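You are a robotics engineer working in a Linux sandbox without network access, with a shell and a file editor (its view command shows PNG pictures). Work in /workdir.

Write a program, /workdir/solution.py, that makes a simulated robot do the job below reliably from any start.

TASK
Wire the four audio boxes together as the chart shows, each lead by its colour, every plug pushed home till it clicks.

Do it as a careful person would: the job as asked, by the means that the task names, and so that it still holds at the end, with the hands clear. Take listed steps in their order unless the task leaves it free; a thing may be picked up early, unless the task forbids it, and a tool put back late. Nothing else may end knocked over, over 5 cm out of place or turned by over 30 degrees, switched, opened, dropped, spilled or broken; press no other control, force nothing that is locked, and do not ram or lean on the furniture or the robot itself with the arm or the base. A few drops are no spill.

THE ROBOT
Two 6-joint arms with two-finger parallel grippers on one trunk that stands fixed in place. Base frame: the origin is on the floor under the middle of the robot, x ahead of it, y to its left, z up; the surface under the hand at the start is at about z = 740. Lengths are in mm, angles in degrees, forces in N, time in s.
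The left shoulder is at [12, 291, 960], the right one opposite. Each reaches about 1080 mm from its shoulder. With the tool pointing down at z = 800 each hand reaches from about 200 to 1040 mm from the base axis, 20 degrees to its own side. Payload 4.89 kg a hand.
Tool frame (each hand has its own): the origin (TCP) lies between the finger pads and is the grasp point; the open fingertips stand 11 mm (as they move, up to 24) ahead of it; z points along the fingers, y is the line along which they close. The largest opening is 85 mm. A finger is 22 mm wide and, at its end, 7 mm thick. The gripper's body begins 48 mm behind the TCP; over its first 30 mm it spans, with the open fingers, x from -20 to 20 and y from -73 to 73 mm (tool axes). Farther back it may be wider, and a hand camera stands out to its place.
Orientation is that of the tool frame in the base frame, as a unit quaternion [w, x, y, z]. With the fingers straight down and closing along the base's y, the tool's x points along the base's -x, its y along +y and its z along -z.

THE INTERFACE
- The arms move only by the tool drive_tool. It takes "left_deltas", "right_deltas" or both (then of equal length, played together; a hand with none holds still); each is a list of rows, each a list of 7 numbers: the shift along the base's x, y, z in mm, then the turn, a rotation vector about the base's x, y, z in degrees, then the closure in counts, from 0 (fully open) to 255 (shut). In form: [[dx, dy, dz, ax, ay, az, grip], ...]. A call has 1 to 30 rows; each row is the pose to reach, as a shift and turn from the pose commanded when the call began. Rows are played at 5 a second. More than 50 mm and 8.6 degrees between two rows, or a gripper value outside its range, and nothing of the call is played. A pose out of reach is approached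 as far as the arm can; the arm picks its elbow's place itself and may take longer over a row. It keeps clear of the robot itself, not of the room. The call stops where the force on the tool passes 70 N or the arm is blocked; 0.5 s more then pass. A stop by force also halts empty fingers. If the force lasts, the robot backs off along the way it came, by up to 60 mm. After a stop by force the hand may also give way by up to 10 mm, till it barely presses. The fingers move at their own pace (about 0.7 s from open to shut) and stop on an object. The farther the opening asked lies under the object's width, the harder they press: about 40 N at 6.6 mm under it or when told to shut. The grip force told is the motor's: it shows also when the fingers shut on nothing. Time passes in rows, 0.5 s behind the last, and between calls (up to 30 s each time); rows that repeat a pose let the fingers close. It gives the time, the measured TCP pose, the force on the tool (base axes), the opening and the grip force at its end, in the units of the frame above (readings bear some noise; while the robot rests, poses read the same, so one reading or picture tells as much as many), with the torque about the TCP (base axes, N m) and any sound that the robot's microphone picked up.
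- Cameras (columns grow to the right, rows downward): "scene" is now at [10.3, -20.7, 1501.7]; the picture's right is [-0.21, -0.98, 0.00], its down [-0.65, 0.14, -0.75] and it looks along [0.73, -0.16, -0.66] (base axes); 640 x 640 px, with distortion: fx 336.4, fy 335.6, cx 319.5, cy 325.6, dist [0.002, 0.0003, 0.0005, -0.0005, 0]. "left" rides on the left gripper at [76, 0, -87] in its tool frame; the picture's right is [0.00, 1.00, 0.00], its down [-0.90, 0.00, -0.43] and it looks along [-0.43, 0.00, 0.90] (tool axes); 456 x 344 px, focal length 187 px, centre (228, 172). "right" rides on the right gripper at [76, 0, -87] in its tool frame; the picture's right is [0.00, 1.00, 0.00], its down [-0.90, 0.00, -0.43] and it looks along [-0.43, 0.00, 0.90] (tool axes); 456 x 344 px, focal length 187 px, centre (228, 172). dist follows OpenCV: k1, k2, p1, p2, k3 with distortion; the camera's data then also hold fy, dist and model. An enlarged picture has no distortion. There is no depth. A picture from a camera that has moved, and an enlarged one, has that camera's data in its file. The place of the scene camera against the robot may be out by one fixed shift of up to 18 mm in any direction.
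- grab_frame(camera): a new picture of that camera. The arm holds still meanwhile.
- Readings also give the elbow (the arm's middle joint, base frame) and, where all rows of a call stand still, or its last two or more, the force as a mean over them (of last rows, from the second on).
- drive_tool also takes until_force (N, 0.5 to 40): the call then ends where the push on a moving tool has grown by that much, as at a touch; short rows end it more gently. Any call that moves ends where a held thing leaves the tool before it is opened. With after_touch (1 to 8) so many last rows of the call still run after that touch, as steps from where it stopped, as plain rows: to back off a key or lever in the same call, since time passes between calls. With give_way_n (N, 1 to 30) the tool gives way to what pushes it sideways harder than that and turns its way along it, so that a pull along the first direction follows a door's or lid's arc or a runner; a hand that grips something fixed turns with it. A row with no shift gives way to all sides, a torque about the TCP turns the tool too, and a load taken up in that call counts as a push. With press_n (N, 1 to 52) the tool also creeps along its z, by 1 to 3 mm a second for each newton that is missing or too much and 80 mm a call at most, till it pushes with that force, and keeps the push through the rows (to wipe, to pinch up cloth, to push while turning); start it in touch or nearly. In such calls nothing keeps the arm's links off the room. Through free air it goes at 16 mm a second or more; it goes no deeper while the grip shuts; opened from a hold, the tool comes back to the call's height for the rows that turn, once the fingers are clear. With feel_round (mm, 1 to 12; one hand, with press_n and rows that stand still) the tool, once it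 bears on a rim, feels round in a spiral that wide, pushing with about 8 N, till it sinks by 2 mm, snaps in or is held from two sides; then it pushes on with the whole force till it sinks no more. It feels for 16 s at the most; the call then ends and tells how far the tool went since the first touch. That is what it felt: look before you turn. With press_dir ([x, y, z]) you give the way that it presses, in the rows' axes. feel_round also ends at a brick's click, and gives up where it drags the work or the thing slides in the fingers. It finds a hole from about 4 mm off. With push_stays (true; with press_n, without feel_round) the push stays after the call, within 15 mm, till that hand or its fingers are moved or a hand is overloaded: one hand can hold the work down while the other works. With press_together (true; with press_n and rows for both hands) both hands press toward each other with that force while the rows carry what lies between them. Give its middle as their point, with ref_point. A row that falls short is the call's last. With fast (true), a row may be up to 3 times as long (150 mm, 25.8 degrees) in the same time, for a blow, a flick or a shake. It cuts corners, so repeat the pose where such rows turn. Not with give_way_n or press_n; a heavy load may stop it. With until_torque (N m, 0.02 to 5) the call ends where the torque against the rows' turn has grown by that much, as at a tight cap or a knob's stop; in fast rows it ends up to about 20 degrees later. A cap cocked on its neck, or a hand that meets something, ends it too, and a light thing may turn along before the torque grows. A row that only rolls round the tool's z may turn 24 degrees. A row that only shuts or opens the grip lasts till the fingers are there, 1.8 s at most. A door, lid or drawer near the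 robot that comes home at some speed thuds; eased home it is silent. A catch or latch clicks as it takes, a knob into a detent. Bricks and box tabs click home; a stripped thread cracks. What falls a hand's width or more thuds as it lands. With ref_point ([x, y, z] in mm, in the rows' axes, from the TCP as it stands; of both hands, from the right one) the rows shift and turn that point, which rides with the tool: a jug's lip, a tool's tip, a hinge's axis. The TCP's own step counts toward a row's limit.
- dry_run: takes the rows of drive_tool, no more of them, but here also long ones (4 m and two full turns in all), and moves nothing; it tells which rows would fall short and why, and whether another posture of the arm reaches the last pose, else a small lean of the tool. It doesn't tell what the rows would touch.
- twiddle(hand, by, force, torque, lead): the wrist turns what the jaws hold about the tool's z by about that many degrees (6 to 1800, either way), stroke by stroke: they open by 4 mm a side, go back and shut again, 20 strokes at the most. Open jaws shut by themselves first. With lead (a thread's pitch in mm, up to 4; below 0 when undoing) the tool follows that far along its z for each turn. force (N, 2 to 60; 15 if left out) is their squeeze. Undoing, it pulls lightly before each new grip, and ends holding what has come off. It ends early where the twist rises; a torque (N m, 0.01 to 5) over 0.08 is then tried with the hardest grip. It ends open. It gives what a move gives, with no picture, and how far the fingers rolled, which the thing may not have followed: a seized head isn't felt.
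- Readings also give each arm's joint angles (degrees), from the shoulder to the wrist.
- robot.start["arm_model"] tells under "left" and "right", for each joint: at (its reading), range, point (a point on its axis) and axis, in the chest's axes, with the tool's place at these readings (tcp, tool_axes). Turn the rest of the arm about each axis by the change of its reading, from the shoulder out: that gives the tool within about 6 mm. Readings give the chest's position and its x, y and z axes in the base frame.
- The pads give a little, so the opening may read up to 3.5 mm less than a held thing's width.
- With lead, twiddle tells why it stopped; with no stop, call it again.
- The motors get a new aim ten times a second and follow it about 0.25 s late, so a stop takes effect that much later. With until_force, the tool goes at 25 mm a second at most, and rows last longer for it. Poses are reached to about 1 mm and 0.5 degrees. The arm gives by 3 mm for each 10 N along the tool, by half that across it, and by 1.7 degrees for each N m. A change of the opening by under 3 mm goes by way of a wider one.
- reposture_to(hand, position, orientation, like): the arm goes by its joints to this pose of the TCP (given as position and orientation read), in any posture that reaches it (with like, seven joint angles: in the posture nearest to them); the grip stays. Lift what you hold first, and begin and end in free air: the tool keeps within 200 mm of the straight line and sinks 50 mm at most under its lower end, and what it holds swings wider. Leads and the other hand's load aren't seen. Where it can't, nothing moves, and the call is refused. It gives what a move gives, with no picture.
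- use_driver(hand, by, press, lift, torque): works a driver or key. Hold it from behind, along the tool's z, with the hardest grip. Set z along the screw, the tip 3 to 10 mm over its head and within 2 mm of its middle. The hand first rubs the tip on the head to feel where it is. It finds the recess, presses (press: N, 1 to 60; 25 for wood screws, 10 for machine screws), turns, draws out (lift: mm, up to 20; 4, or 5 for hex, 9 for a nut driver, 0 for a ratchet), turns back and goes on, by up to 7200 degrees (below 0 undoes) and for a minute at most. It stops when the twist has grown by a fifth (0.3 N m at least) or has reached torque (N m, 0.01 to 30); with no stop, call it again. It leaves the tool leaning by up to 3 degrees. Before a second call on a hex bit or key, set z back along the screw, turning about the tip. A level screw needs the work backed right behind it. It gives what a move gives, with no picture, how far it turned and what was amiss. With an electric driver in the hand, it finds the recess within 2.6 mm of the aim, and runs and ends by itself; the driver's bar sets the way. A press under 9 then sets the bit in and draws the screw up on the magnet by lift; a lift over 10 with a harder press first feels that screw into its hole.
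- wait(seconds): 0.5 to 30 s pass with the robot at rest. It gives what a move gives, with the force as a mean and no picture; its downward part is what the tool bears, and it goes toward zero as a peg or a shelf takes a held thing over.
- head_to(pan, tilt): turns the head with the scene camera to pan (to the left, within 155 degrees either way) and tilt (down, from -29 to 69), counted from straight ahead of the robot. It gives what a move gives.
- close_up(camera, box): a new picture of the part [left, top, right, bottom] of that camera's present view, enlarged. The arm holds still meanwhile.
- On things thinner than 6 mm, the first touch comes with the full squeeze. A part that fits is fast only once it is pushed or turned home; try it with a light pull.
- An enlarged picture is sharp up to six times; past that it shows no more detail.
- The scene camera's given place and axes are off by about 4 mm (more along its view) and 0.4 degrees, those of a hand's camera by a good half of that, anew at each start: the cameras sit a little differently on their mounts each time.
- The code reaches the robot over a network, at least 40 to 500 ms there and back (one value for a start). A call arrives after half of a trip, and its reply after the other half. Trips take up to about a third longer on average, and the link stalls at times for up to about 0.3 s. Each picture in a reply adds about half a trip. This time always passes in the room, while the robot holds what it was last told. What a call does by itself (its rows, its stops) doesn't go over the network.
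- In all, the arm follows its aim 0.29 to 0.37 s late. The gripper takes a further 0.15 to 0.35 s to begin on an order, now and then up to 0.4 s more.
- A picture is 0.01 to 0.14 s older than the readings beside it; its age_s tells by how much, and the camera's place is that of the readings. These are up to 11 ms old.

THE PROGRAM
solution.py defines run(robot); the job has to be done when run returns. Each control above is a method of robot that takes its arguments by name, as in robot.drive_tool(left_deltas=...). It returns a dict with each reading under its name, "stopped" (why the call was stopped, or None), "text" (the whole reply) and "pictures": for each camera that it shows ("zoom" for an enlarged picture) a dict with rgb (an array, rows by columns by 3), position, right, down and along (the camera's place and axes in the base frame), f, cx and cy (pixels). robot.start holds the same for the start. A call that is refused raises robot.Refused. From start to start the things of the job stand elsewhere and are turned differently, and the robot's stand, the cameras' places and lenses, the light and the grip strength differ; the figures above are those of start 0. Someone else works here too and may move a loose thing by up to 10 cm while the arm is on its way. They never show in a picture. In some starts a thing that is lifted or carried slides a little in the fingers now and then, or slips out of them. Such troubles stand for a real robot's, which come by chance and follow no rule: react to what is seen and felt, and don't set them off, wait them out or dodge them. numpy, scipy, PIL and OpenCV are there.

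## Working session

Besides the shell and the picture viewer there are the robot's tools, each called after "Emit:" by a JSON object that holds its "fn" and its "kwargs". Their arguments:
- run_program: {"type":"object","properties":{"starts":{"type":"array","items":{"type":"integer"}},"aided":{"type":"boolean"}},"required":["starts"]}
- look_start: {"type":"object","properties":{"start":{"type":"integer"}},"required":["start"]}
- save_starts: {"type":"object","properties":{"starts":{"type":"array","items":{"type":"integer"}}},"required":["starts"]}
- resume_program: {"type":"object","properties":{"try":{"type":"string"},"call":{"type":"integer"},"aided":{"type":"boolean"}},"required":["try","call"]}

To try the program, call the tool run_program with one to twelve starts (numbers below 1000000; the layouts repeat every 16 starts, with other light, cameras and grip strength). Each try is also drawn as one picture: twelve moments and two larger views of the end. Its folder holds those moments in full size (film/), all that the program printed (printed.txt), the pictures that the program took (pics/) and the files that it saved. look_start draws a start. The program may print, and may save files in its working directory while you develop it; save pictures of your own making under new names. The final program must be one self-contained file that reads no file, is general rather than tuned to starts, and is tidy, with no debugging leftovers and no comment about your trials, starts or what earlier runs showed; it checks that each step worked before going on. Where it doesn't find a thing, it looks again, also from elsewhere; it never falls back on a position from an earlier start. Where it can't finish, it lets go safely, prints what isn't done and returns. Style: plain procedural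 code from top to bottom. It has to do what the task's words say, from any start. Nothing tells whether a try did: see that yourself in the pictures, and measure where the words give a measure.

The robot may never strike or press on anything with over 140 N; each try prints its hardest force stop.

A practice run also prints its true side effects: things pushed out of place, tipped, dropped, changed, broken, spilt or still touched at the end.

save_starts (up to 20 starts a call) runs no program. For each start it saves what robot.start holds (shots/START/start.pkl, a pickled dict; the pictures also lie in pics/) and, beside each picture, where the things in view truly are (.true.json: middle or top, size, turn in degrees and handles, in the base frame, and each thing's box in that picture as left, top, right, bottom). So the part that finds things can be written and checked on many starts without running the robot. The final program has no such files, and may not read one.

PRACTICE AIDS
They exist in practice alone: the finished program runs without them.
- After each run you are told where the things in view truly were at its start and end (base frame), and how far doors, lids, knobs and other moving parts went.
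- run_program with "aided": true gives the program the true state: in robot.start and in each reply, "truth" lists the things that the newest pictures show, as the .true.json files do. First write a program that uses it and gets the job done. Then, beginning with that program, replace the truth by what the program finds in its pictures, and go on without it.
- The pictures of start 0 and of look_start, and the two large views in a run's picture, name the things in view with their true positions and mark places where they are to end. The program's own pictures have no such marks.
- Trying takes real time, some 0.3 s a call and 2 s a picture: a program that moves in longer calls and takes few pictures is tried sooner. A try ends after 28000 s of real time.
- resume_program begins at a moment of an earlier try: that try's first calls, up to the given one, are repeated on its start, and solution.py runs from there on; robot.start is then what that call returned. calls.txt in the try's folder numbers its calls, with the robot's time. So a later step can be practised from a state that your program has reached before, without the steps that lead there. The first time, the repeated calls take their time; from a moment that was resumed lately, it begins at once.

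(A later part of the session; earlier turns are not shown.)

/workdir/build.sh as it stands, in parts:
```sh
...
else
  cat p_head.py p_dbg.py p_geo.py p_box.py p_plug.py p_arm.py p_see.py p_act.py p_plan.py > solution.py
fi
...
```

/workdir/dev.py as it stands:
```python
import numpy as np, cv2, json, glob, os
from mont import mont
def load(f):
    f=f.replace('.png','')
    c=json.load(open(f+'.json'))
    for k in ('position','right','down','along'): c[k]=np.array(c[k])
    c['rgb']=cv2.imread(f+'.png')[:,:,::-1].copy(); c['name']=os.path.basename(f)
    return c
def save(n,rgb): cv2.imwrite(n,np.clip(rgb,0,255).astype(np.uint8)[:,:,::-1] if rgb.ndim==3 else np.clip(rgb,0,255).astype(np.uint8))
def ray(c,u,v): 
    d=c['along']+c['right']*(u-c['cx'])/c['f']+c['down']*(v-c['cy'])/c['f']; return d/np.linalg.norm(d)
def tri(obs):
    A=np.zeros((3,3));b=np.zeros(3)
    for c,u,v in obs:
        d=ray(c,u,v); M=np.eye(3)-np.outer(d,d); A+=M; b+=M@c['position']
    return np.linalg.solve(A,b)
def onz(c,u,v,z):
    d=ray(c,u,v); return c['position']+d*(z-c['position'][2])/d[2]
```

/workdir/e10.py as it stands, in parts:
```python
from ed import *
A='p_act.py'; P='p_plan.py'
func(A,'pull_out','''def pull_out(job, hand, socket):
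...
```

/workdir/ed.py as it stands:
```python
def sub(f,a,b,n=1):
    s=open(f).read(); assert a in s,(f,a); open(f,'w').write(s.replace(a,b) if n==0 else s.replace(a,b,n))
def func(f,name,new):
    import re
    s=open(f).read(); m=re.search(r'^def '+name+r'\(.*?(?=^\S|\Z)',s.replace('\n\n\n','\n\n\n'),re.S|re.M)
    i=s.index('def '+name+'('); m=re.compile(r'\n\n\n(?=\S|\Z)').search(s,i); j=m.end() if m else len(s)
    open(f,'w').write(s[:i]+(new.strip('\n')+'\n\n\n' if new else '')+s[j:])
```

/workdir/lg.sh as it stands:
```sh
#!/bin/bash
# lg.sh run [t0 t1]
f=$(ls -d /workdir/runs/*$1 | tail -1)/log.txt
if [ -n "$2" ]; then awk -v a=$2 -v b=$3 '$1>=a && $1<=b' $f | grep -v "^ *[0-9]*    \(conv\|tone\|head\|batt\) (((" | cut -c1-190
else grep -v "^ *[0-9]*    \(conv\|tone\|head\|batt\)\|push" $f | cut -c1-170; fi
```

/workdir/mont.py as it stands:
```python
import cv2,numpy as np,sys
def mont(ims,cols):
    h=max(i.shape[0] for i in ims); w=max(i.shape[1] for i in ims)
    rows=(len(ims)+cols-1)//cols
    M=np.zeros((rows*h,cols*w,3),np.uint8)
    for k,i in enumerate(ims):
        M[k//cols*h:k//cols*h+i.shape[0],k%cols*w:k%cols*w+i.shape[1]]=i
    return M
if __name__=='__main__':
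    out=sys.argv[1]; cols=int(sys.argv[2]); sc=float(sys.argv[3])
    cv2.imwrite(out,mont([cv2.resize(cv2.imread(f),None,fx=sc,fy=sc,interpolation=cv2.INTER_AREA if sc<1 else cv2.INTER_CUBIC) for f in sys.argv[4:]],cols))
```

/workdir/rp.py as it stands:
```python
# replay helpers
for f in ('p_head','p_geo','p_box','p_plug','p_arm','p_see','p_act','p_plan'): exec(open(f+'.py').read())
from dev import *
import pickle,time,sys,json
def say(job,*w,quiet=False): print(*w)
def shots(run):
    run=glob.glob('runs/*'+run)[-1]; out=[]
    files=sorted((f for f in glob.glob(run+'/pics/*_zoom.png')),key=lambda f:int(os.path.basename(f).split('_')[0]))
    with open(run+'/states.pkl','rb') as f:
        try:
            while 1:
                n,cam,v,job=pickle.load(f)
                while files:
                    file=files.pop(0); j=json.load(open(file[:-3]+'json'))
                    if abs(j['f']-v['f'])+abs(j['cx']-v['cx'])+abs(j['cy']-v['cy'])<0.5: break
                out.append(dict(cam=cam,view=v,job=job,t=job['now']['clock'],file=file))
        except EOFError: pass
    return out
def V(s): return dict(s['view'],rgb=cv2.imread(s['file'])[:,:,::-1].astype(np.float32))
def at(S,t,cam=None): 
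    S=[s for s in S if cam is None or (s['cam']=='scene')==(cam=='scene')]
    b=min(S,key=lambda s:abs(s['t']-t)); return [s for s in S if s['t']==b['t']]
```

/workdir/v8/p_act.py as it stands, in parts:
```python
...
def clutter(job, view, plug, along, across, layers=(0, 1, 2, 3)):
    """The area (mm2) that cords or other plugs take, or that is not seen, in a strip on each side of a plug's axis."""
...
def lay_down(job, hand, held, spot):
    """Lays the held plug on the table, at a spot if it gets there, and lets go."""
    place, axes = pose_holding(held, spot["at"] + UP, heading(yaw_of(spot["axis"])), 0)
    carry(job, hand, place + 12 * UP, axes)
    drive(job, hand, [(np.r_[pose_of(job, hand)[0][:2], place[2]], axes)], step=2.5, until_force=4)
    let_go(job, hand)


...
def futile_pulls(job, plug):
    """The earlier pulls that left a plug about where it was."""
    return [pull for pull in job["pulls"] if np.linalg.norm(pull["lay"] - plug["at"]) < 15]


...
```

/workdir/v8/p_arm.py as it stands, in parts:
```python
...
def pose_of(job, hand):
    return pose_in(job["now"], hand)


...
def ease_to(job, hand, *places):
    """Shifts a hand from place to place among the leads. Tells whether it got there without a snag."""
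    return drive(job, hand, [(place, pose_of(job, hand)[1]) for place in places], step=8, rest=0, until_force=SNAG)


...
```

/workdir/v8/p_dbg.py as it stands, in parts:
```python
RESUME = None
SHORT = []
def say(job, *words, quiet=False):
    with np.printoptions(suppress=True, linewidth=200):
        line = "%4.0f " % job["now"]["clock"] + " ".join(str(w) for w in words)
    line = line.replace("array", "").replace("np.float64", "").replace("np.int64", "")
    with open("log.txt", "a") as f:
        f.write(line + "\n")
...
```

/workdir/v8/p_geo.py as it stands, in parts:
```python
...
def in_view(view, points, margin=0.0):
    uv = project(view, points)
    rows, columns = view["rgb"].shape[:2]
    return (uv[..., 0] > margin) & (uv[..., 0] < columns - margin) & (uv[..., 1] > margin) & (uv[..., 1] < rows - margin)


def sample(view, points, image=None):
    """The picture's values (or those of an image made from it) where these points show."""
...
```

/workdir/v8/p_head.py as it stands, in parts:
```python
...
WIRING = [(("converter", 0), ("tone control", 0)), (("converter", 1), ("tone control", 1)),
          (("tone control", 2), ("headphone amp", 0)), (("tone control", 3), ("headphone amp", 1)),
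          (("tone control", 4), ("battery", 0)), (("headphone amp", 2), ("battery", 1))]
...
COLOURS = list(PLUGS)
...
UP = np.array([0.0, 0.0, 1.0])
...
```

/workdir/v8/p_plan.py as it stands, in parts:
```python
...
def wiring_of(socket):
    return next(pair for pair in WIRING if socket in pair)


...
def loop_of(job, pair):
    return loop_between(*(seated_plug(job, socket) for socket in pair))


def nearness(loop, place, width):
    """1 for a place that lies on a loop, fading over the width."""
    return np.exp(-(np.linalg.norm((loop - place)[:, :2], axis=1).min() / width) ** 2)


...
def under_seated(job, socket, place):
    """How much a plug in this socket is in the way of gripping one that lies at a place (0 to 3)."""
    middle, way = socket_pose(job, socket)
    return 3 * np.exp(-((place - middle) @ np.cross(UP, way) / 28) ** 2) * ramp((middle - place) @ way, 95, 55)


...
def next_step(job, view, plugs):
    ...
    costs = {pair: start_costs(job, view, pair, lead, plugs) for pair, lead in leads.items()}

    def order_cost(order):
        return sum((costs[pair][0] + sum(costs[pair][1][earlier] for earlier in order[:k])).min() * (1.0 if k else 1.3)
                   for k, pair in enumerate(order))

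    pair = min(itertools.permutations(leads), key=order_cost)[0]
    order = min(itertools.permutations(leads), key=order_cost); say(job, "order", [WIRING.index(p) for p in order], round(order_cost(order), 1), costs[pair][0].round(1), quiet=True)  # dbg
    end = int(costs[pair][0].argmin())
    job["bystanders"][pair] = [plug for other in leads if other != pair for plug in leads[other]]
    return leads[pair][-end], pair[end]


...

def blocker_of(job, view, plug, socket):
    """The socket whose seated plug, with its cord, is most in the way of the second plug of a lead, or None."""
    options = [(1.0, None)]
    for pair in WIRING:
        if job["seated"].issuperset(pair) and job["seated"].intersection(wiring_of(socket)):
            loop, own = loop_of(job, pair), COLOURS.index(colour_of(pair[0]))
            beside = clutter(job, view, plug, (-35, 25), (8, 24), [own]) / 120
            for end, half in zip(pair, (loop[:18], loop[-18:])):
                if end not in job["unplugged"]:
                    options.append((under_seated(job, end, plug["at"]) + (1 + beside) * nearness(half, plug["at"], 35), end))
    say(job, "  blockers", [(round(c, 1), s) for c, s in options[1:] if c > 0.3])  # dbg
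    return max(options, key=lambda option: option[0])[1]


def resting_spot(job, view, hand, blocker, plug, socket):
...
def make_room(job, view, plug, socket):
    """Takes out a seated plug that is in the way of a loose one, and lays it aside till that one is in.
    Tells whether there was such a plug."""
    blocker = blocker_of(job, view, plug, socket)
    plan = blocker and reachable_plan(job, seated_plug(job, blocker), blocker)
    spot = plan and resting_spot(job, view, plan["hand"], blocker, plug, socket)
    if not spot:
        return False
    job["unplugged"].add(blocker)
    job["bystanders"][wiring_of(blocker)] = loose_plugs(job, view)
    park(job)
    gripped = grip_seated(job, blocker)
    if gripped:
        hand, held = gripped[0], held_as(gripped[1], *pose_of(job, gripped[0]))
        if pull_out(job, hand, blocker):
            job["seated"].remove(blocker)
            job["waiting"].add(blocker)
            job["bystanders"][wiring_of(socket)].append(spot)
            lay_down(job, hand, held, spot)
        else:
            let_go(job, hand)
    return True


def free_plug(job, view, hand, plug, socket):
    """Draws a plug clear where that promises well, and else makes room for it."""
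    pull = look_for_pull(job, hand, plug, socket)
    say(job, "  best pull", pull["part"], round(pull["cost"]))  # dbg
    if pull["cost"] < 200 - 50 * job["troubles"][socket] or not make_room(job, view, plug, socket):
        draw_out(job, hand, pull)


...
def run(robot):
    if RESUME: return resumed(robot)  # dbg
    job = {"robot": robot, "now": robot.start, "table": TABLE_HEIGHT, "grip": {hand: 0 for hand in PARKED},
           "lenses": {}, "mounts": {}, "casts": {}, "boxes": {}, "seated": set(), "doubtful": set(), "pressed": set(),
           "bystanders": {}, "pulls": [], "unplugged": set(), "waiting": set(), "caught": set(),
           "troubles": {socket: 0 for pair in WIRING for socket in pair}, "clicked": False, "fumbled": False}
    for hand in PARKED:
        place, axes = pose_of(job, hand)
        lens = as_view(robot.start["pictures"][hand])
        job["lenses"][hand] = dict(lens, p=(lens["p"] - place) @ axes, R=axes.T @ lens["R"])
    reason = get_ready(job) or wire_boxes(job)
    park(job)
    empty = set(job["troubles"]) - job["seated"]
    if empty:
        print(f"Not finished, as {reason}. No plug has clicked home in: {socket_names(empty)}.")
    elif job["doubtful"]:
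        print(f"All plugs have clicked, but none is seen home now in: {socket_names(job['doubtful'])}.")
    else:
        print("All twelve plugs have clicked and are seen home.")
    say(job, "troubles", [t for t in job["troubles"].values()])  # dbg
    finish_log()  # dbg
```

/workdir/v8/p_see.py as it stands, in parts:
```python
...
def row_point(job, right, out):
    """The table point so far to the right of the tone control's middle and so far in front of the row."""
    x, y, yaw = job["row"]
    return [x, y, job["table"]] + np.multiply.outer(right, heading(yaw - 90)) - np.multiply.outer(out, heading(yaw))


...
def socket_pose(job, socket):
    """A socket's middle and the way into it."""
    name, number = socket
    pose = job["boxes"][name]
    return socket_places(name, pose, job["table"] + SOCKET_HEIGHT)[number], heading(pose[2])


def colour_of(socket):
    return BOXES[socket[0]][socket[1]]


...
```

View /workdir/v/a.png

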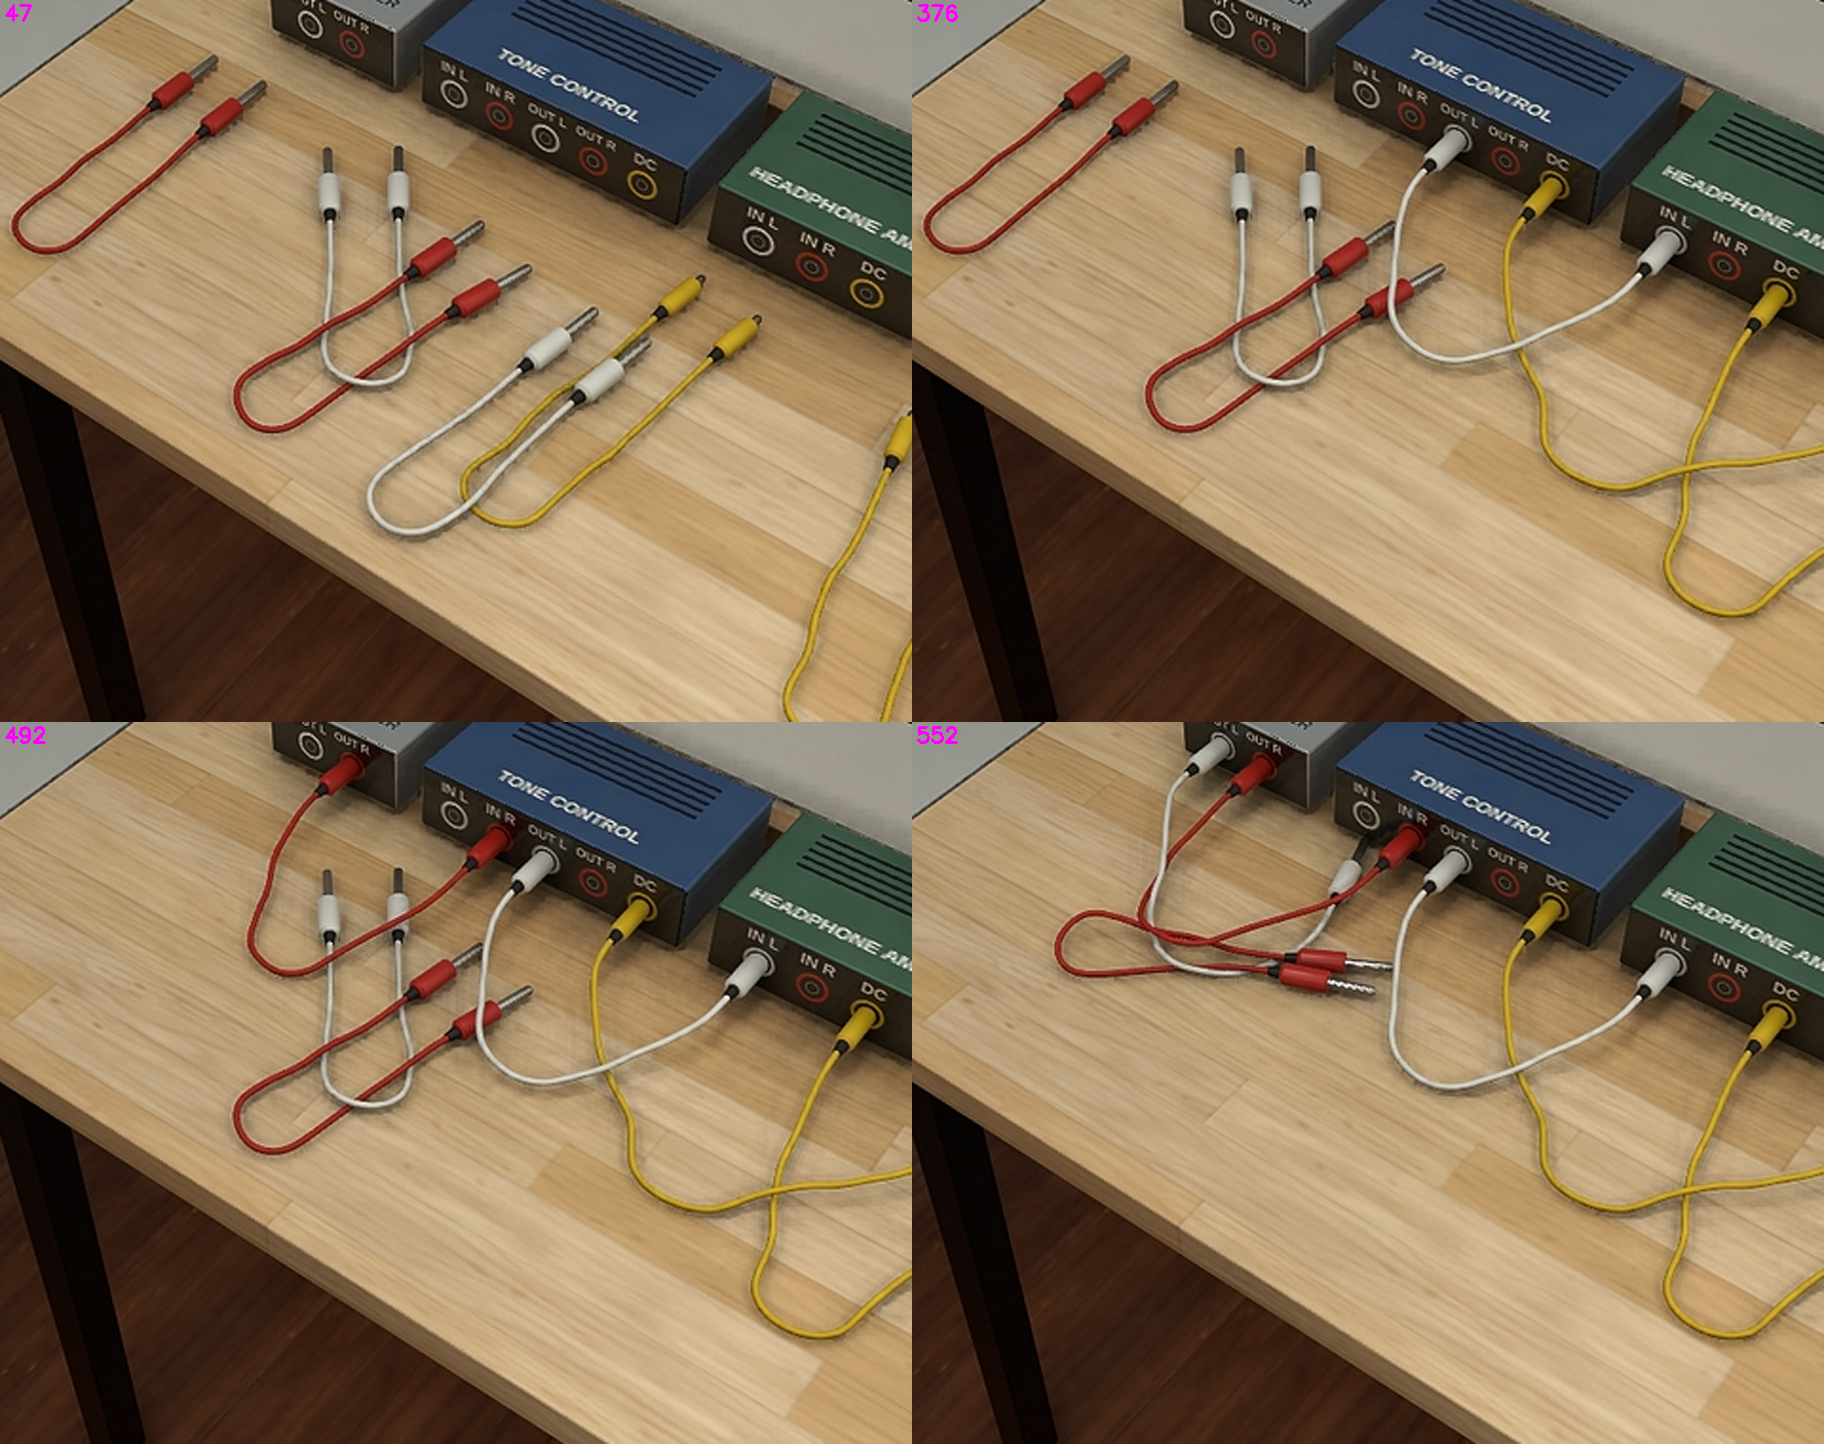

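```bash
cd /workdir && f() { ./lg.sh "$@" | grep -v gap | grep -v push | grep -v '^[a-z]' | grep -vE '^ *[0-9]+    (tone|head|conv|batt)' | cut -c1-150; echo; }; f 031_start114 327 400; f 031_start115 799 900; f 031_start117 582 760; grep -h -A3 -E "  spot" runs/03[01]_start*/log.txt | grep -E "spot|out|stop" | cut -c1-120
```

```text
 327 survey 5 [('r', 2.0), ('r', 2.0), ('w', 2.0), ('w', 2.0), ('y', 2.0), ('y', 1.8), ('w', 1.5)]
 327   ends [(49, 2.0), (49, 2.0), (13, 1.5), (13, 1.5), (30, 0.9), (34, 0.6)]
 327 white s,d,yaw 170 50 -25 -> ('headphone amp', 0) ['right', 35, 0, 542, 1]
 338   look [-1.5  2.4  0.4] z 7.4 dyaw 4 tilt 1 sc 2.02 fit 1.0
 346   grip [7, 2, 20, 2] True w 12.6
 352   box (([-0. ,  0. ,  0.5]), ([0.6, 0. , 0.5]))
 352   held [ 3.2 -0.  -0.9] [7. 0. 8.] 1.0 1
 356    stop: row 6 (right hand): the force on the tool changed by as much as was asked; the  {'until_force': 4}
 370 survey 5 [('r', 2.0), ('r', 2.0), ('w', 2.0), ('w', 2.0), ('y', 2.0), ('w', 2.0), ('y', 1.8)]
 370   ends [(49, 2.0), (49, 2.0), (7, 2.0), (7, 2.0), (47, 0.5), (45, 0.8)]
 370 white s,d,yaw 169 51 -23 -> ('headphone amp', 0) ['right', 35, 0, 535, 1]
 379   look [-0.8 -1.  -0.2] z 6.8 dyaw -2 tilt 1 sc 1.85 fit 1.0
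 387   grip [7, 0, 20, 2] True w 13.0
 399   box (([-0.3,  0. ,  0.3]), ([0.6, 0. , 0.5]))
 399   held [ 0.6 -0.1 -0.2] [-0. -0. -0.] 1.0 1

 799 survey 10 [('y', 2.0), ('y', 2.0)]
 799 order [4] 9.2 [7.1 9. ]
 799 yellow s,d,yaw 193 55 -49 -> ('tone control', 4) ['right', 22, 0, 565, 5]
 809   look [0.5 0.2 0.7] z 6.7 dyaw -1 tilt 2 sc 1.54 fit 0.74
 809   blocked False 59 3
 813   best pull cord 408
 813   blockers []
 826    stop: row 4 (right hand): the force on the tool changed by as much as was asked; the  {'until_force': 3.5}
 826   draw cord 0 408 39 teth 1 to 215 81 short 0.2 w 3.9
 840 survey 10 [('y', 2.0), ('y', 2.0)]
 840 order [4] 7.7 [5.9 8.8]
 840 yellow s,d,yaw 198 59 -49 -> ('tone control', 4) ['right', 29, 0, 553, 4]
 851   look [0.6 0.5 0.2] z 6.2 dyaw 0 tilt 2 sc 1.53 fit 0.96
 861   grip [13, 0, 16, 2] True w 11.0
 874   box (([ 0.4,  0.1, -0.7]), ([0. , 0. , 0.2, 0. , 0.2]))
 874   held [-0.6  1.   0.8] [-0.  1. -1.] 1.0 1
 879   in 2.5 [-2.2, 2.2, 0.1]
 884   home True [ 1.   0.9 -0.6] 14
 899 survey 11 [('y', 2.0)]
 899   ends [(6, 2.0), (6, 2.0), (47, 0.5), (48, 0.4)]
 899 yellow s,d,yaw 238 101 -39 -> ('battery', 0) ['right', 22, 0, 454, 7]

 582 survey 8 [('w', 2.0), ('w', 2.0), ('w', 1.9), ('w', 1.9)]
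 582 order [0, 2] 10.6 [5.5 5.9]
 582 white s,d,yaw -33 85 -31 -> ('converter', 0) ['left', 35, 10, 756, 8]
 598   look [-2.2  2.2  0.9] z 7.9 dyaw 2 tilt 0 sc 2.04 fit 0.9
 598   blocked False 92 24
 601   best pull cord 179
 616   draw cord 0 179 39 teth 1 to -78 63 short -0.1 w 3.2
 631 survey 8 [('w', 2.0), ('w', 2.0), ('w', 2.0), ('w', 1.9)]
 631 order [0, 2] 8.2 [5.1 3.6]
 631 white s,d,yaw -19 92 -43 -> ('tone control', 0) ['right', 22, 0, 751, 7]
 644   look [-0.4  1.3 -0.4] z 6.6 dyaw 0 tilt 3 sc 2.05 fit 0.98
 654   grip [0, 0, 24, 0] True w 12.9
 665   box (([0.7, 0.3, 0.2]), ([0.7, 0. , 0.6, 0.2, 0. ]))
 665   held [ 0.8  0.3 -0. ] [-0. -0. -1.] 1.0 1
 672   in 17.8 [-5.2, 4.3, 0.5]
 678   home True [-0.3  0.1  0.6] 9
 695 survey 9 [('w', 2.0), ('w', 1.9), ('w', 1.9)]
 695   ends [(50, 2.0), (52, 1.9), (6, 1.9), (6, 1.9), (42, 0.7), (45, 0.4)]
 695 white s,d,yaw -83 41 -22 -> ('converter', 0) ['left', 35, 10, 756, -10]
 709   look [-0.9  0.2 -0.2] z 6.8 dyaw -5 tilt 1 sc 1.89 fit 0.86
 709   blocked False 59 -4
 712   best pull relief 47
 726   draw relief 0 47 26 teth 0 to -102 39 short -0.3 w 6.9
 741 survey 9 [('w', 2.0), ('w', 2.0), ('w', 1.9)]
 741   ends [(4, 2.0), (50, 2.0), (52, 1.9), (4, 2.0), (15, 1.1), (44, 0.4)]
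 741 white s,d,yaw -125 44 -2 -> ('converter', 0) ['left', 35, 10, 756, 6]
 755   look [-2.2  2.6 -0.1] z 6.9 dyaw -1 tilt 2 sc 2.05 fit 1.0

 472   spot 1.0 15 145
 493    out 0.1 4.0 [6.2, 0.6, -0.2] None
 495    out 0.8 9.5 [9.8, -3.7, -0.9] None
 664   spot 0.5 -36 115
 688    out 0.1 5.6 [5.2, -2.7, 0.1] None
 690    out 1.3 9.7 [10.1, -3.7, -0.1] None
 848   spot 0.9 -19 130
 871    out 0.1 5.9 [4.7, -3.6, -1.0] None
 872    out 1.6 8.6 [7.7, -4.5, 0.3] None
 469   spot 0.7 96 85
 492    out 0.1 7.3 [7.6, -2.7, 1.1] None
 494    out 1.8 9.8 [8.4, -5.4, 0.7] None
 637   spot 0.9 -8 130
 660    out 0.1 5.3 [4.8, -2.7, 0.7] None
 662    out 1.3 8.5 [7.2, -4.8, 0.7] None
 564   spot 2.5 33 100
 589    out 40.6 [-0.1, 0.7, -0.5]
 893   spot 1.3 16 145
 919    out 40.4 [0.2, -1.2, 0.2]
 922    stop: row 4 (right hand): the force on the tool changed by as much as was asked; the  {'until_force': 3.5}
1135   spot 0.8 200 115
1160    out 20.5 [0.0, -0.5, -0.5]
1172    stop: row 5 (right hand): the force on the tool changed by as much as was asked; the  {'until_force': 4}
1253   spot 0.9 0 145
1278    out 42.2 [-0.4, -1.0, 0.0]
1283    stop: row 9 (right hand): the force on the tool changed by as much as was asked; the  {'until_force': 3.5}
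 629   spot 0.9 -8 130
 656    out 40.5 [1.1, 0.1, 0.6]
 554   spot 1.2 109 85
 579    out 41.1 [0.5, -1.0, -0.2]
 536   spot 1.0 12 145
 565    out 40.4 [-0.2, 0.1, 0.0]
```

```bash
cd /workdir && cat > t32.py <<'E'
import sys,cv2,numpy as np,glob
from rp import *
from mont import mont
ims=[]
for run in sys.argv[2:]:
    S=shots(run); S=[s for s in S if s['cam']=='scene' and 'scene' in s['job']['mounts']]
    ts=sorted({s['t'] for s in S}); L=at(S,ts[int(sys.argv[1])],'scene')[:4]
    job=dict(L[0]['job']); g=row_point(job,*np.meshgrid(np.arange(-300,440,1/1.2),np.arange(-10,300,1/1.2)))+4*UP
    im=np.zeros(g.shape,np.float32)
    for s in L:
        v=V(s); m=in_view(v,g,2); im[m]=sample(v,g[m])
    im=np.ascontiguousarray(im[:,:,::-1]).astype(np.uint8); cv2.putText(im,run[-8:],(4,360),0,.7,(255,0,255),2); ims.append(im)
cv2.imwrite('v/a.png',mont(ims,2))
E
python t32.py 0 031_start112 031_start114 031_start115 031_start116 031_start117 031_start118 031_start119 031_start111
```

```text
(no output)
```

View /workdir/v/a.png

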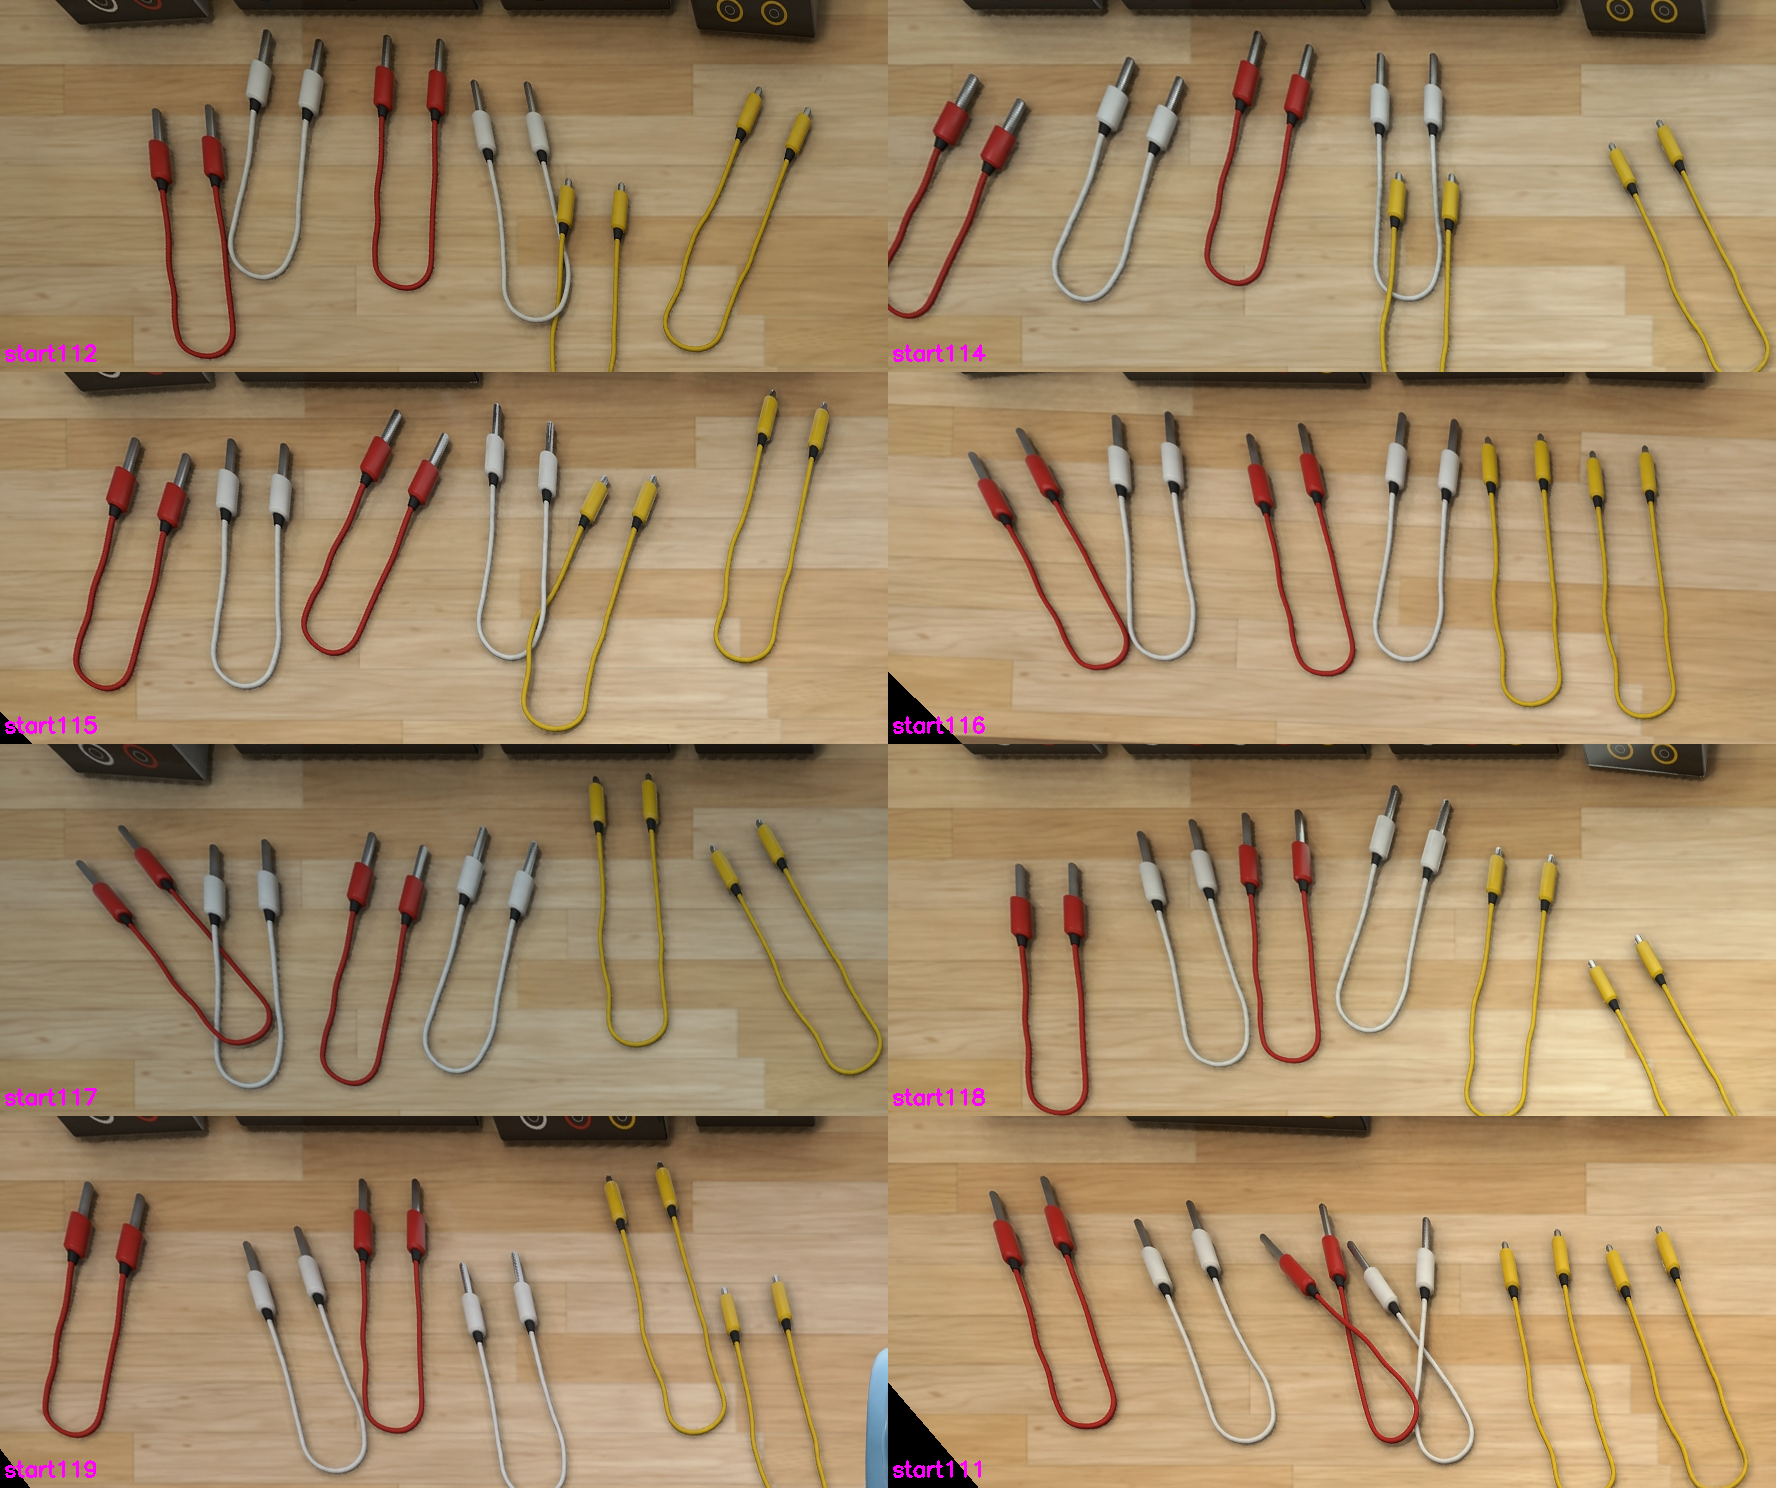

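```bash
cd /workdir && cat ed.py && cat > x.py <<'E'
from ed import *
func('p_plan.py','blocker_of','''def blocker_of(job, view, plug, socket):
    """The socket whose seated plug, with its cord, is most in the way of the second plug of a lead, or None.
    The more pulls have been futile, the farther away it may be."""
    options, width = [(1.0, None)], min(35 + 15 * len(futile_pulls(job, plug)), 110)
    for pair in WIRING:
        if job["seated"].issuperset(pair) and job["seated"].intersection(wiring_of(socket)):
            loop, own = loop_of(job, pair), COLOURS.index(colour_of(pair[0]))
            beside = clutter(job, view, plug, (-35, 25), (8, 24), [own]) / 120
            for end, half in zip(pair, (loop[:18], loop[-18:])):
                blocking = under_seated(job, end, plug["at"]) + (1 + beside) * nearness(half, plug["at"], width)
                options.append((blocking / 2.5 ** job["unplugged"].count(end), end))
    say(job, "  blockers", [(round(c, 1), s) for c, s in options[1:] if c > 0.3])  # dbg
    return max(options, key=lambda option: option[0])[1]
''')
sub('p_plan.py','job["unplugged"].add(blocker)','job["unplugged"].append(blocker)')
sub('p_plan.py','"unplugged": set()','"unplugged": []')
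sub('p_plan.py','''            job["waiting"].add(blocker)
''','''            job["waiting"] = job["waiting"] - {socket} | {blocker}
''')
sub('p_plan.py','''            lay_down(job, hand, held, spot)
''','''            ease_to(job, hand, pose_of(job, hand)[0] - 45 * socket_pose(job, blocker)[1] + 12 * UP)
            lay_down(job, hand, held, spot)
''')
sub('p_plan.py','''    if pull["cost"] < 200 - 50 * job["troubles"][socket] or not make_room(job, view, plug, socket):''',
'''    fair = max(200 - 40 * len(futile_pulls(job, plug)) - 15 * job["troubles"][socket], 50)
    if pull["cost"] < fair or not make_room(job, view, plug, socket):''')
E
python x.py && cat t29.py
```

```text
def sub(f,a,b,n=1):
    s=open(f).read(); assert a in s,(f,a); open(f,'w').write(s.replace(a,b) if n==0 else s.replace(a,b,n))
def func(f,name,new):
    import re
    s=open(f).read(); m=re.search(r'^def '+name+r'\(.*?(?=^\S|\Z)',s.replace('\n\n\n','\n\n\n'),re.S|re.M)
    i=s.index('def '+name+'('); m=re.compile(r'\n\n\n(?=\S|\Z)').search(s,i); j=m.end() if m else len(s)
    open(f,'w').write(s[:i]+(new.strip('\n')+'\n\n\n' if new else '')+s[j:])
# replay make_room decisions
import re,types
from rp import *
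from mont import mont
ims=[]
for arg in sys.argv[1:]:
    run,ts=arg.split(':'); S=shots(run); txt=open(glob.glob('runs/*'+run)[-1]+'/log.txt').read()
    for t in map(int,ts.split(',')):
        m=[m for m in re.finditer(r'(\d+) (\w+) s,d,yaw (-?\d+) (-?\d+) (-?\d+) -> \(\'(.*?)\', (\d)\) \[\'(\w+)',txt) if int(m[1])<=t][-1]
        L=at(S,int(m[1]),'scene'); H=[x for x in S if x['cam']!='scene' and x['t']>int(m[1])][0]
        st=pickle.load(open('shots/%d/start.pkl'%(int(run.split('start')[1])%16),'rb'))
        job=dict(H['job'],robot=types.SimpleNamespace(start=st),unplugged=set())
        views=[V(s) for s in L[:4]]; view=merged(views, row_point(job, -400, -60), row_yaw(job), (970, 430))
        plug=dict(colour=m[2],at=row_point(job,float(m[3]),float(m[4]))+7*UP,axis=heading(row_yaw(job)+float(m[5]))); socket=(m[6],int(m[7]))
        print(arg,t,m[2],m[3],m[4],m[5],socket); t0=time.time()
        b=blocker_of(job,view,plug,socket); spot=None
        if b:
            pl=carry_plans(job,seated_plug(job,b),b)[0]; print('   ',b,{k:pl[k] for k in('hand','pitch','roll','cost')})
            spot=resting_spot(job,view,pl['hand'],b,plug,socket); print('    time',round(time.time()-t0,1))
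        s0=distance_right(job,plug['at']); g=row_point(job,*np.meshgrid(np.arange(s0-230,s0+230,1.0),np.arange(-30,250,1.0)))+7*UP
        im=sample(views[0],g)
        for v in views[1:]:
            k=in_view(v,g,2); im[k]=sample(v,g)[k]
        im=np.ascontiguousarray(im[...,::-1]).astype(np.uint8); Q=lambda p:(int(distance_right(job,p)-s0+230),int(distance_out(job,p)+30))
        cv2.circle(im,Q(plug['at']),14,(255,0,255),1)
        if b: cv2.circle(im,Q(seated_plug(job,b)['at']),12,(0,255,0),2)
        if spot:
            cv2.arrowedLine(im,Q(spot['at']-23*spot['axis']),Q(spot['at']+45*spot['axis']),(255,255,0),2)
            pair=wiring_of(b); cv2.polylines(im,[np.array([Q(p) for p in loop_between(seated_plug(job,pair[b==pair[0]]),spot)])],False,(255,255,0),1)
        cv2.putText(im,f'{run[-3:]} {t}',(4,270),0,.6,(255,0,0),2); ims.append(im)
cv2.imwrite('v/a.png',mont(ims,4))
```

```bash
cd /workdir && cat > x.py <<'E'
from ed import *
sub('p_plan.py','''    end = int(costs[pair][0].argmin())
''','''    if STRESS: pair = list(leads)[np.random.default_rng().integers(len(leads))]  # dbg
    end = int(costs[pair][0].argmin())
''')
sub('p_dbg.py','SHORT = []','STRESS = True')
E
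python x.py && ./build.sh && grep -n STRESS solution.py
```

```text
42:STRESS = True
1598:    if STRESS: pair = list(leads)[np.random.default_rng().integers(len(leads))]  # dbg
```

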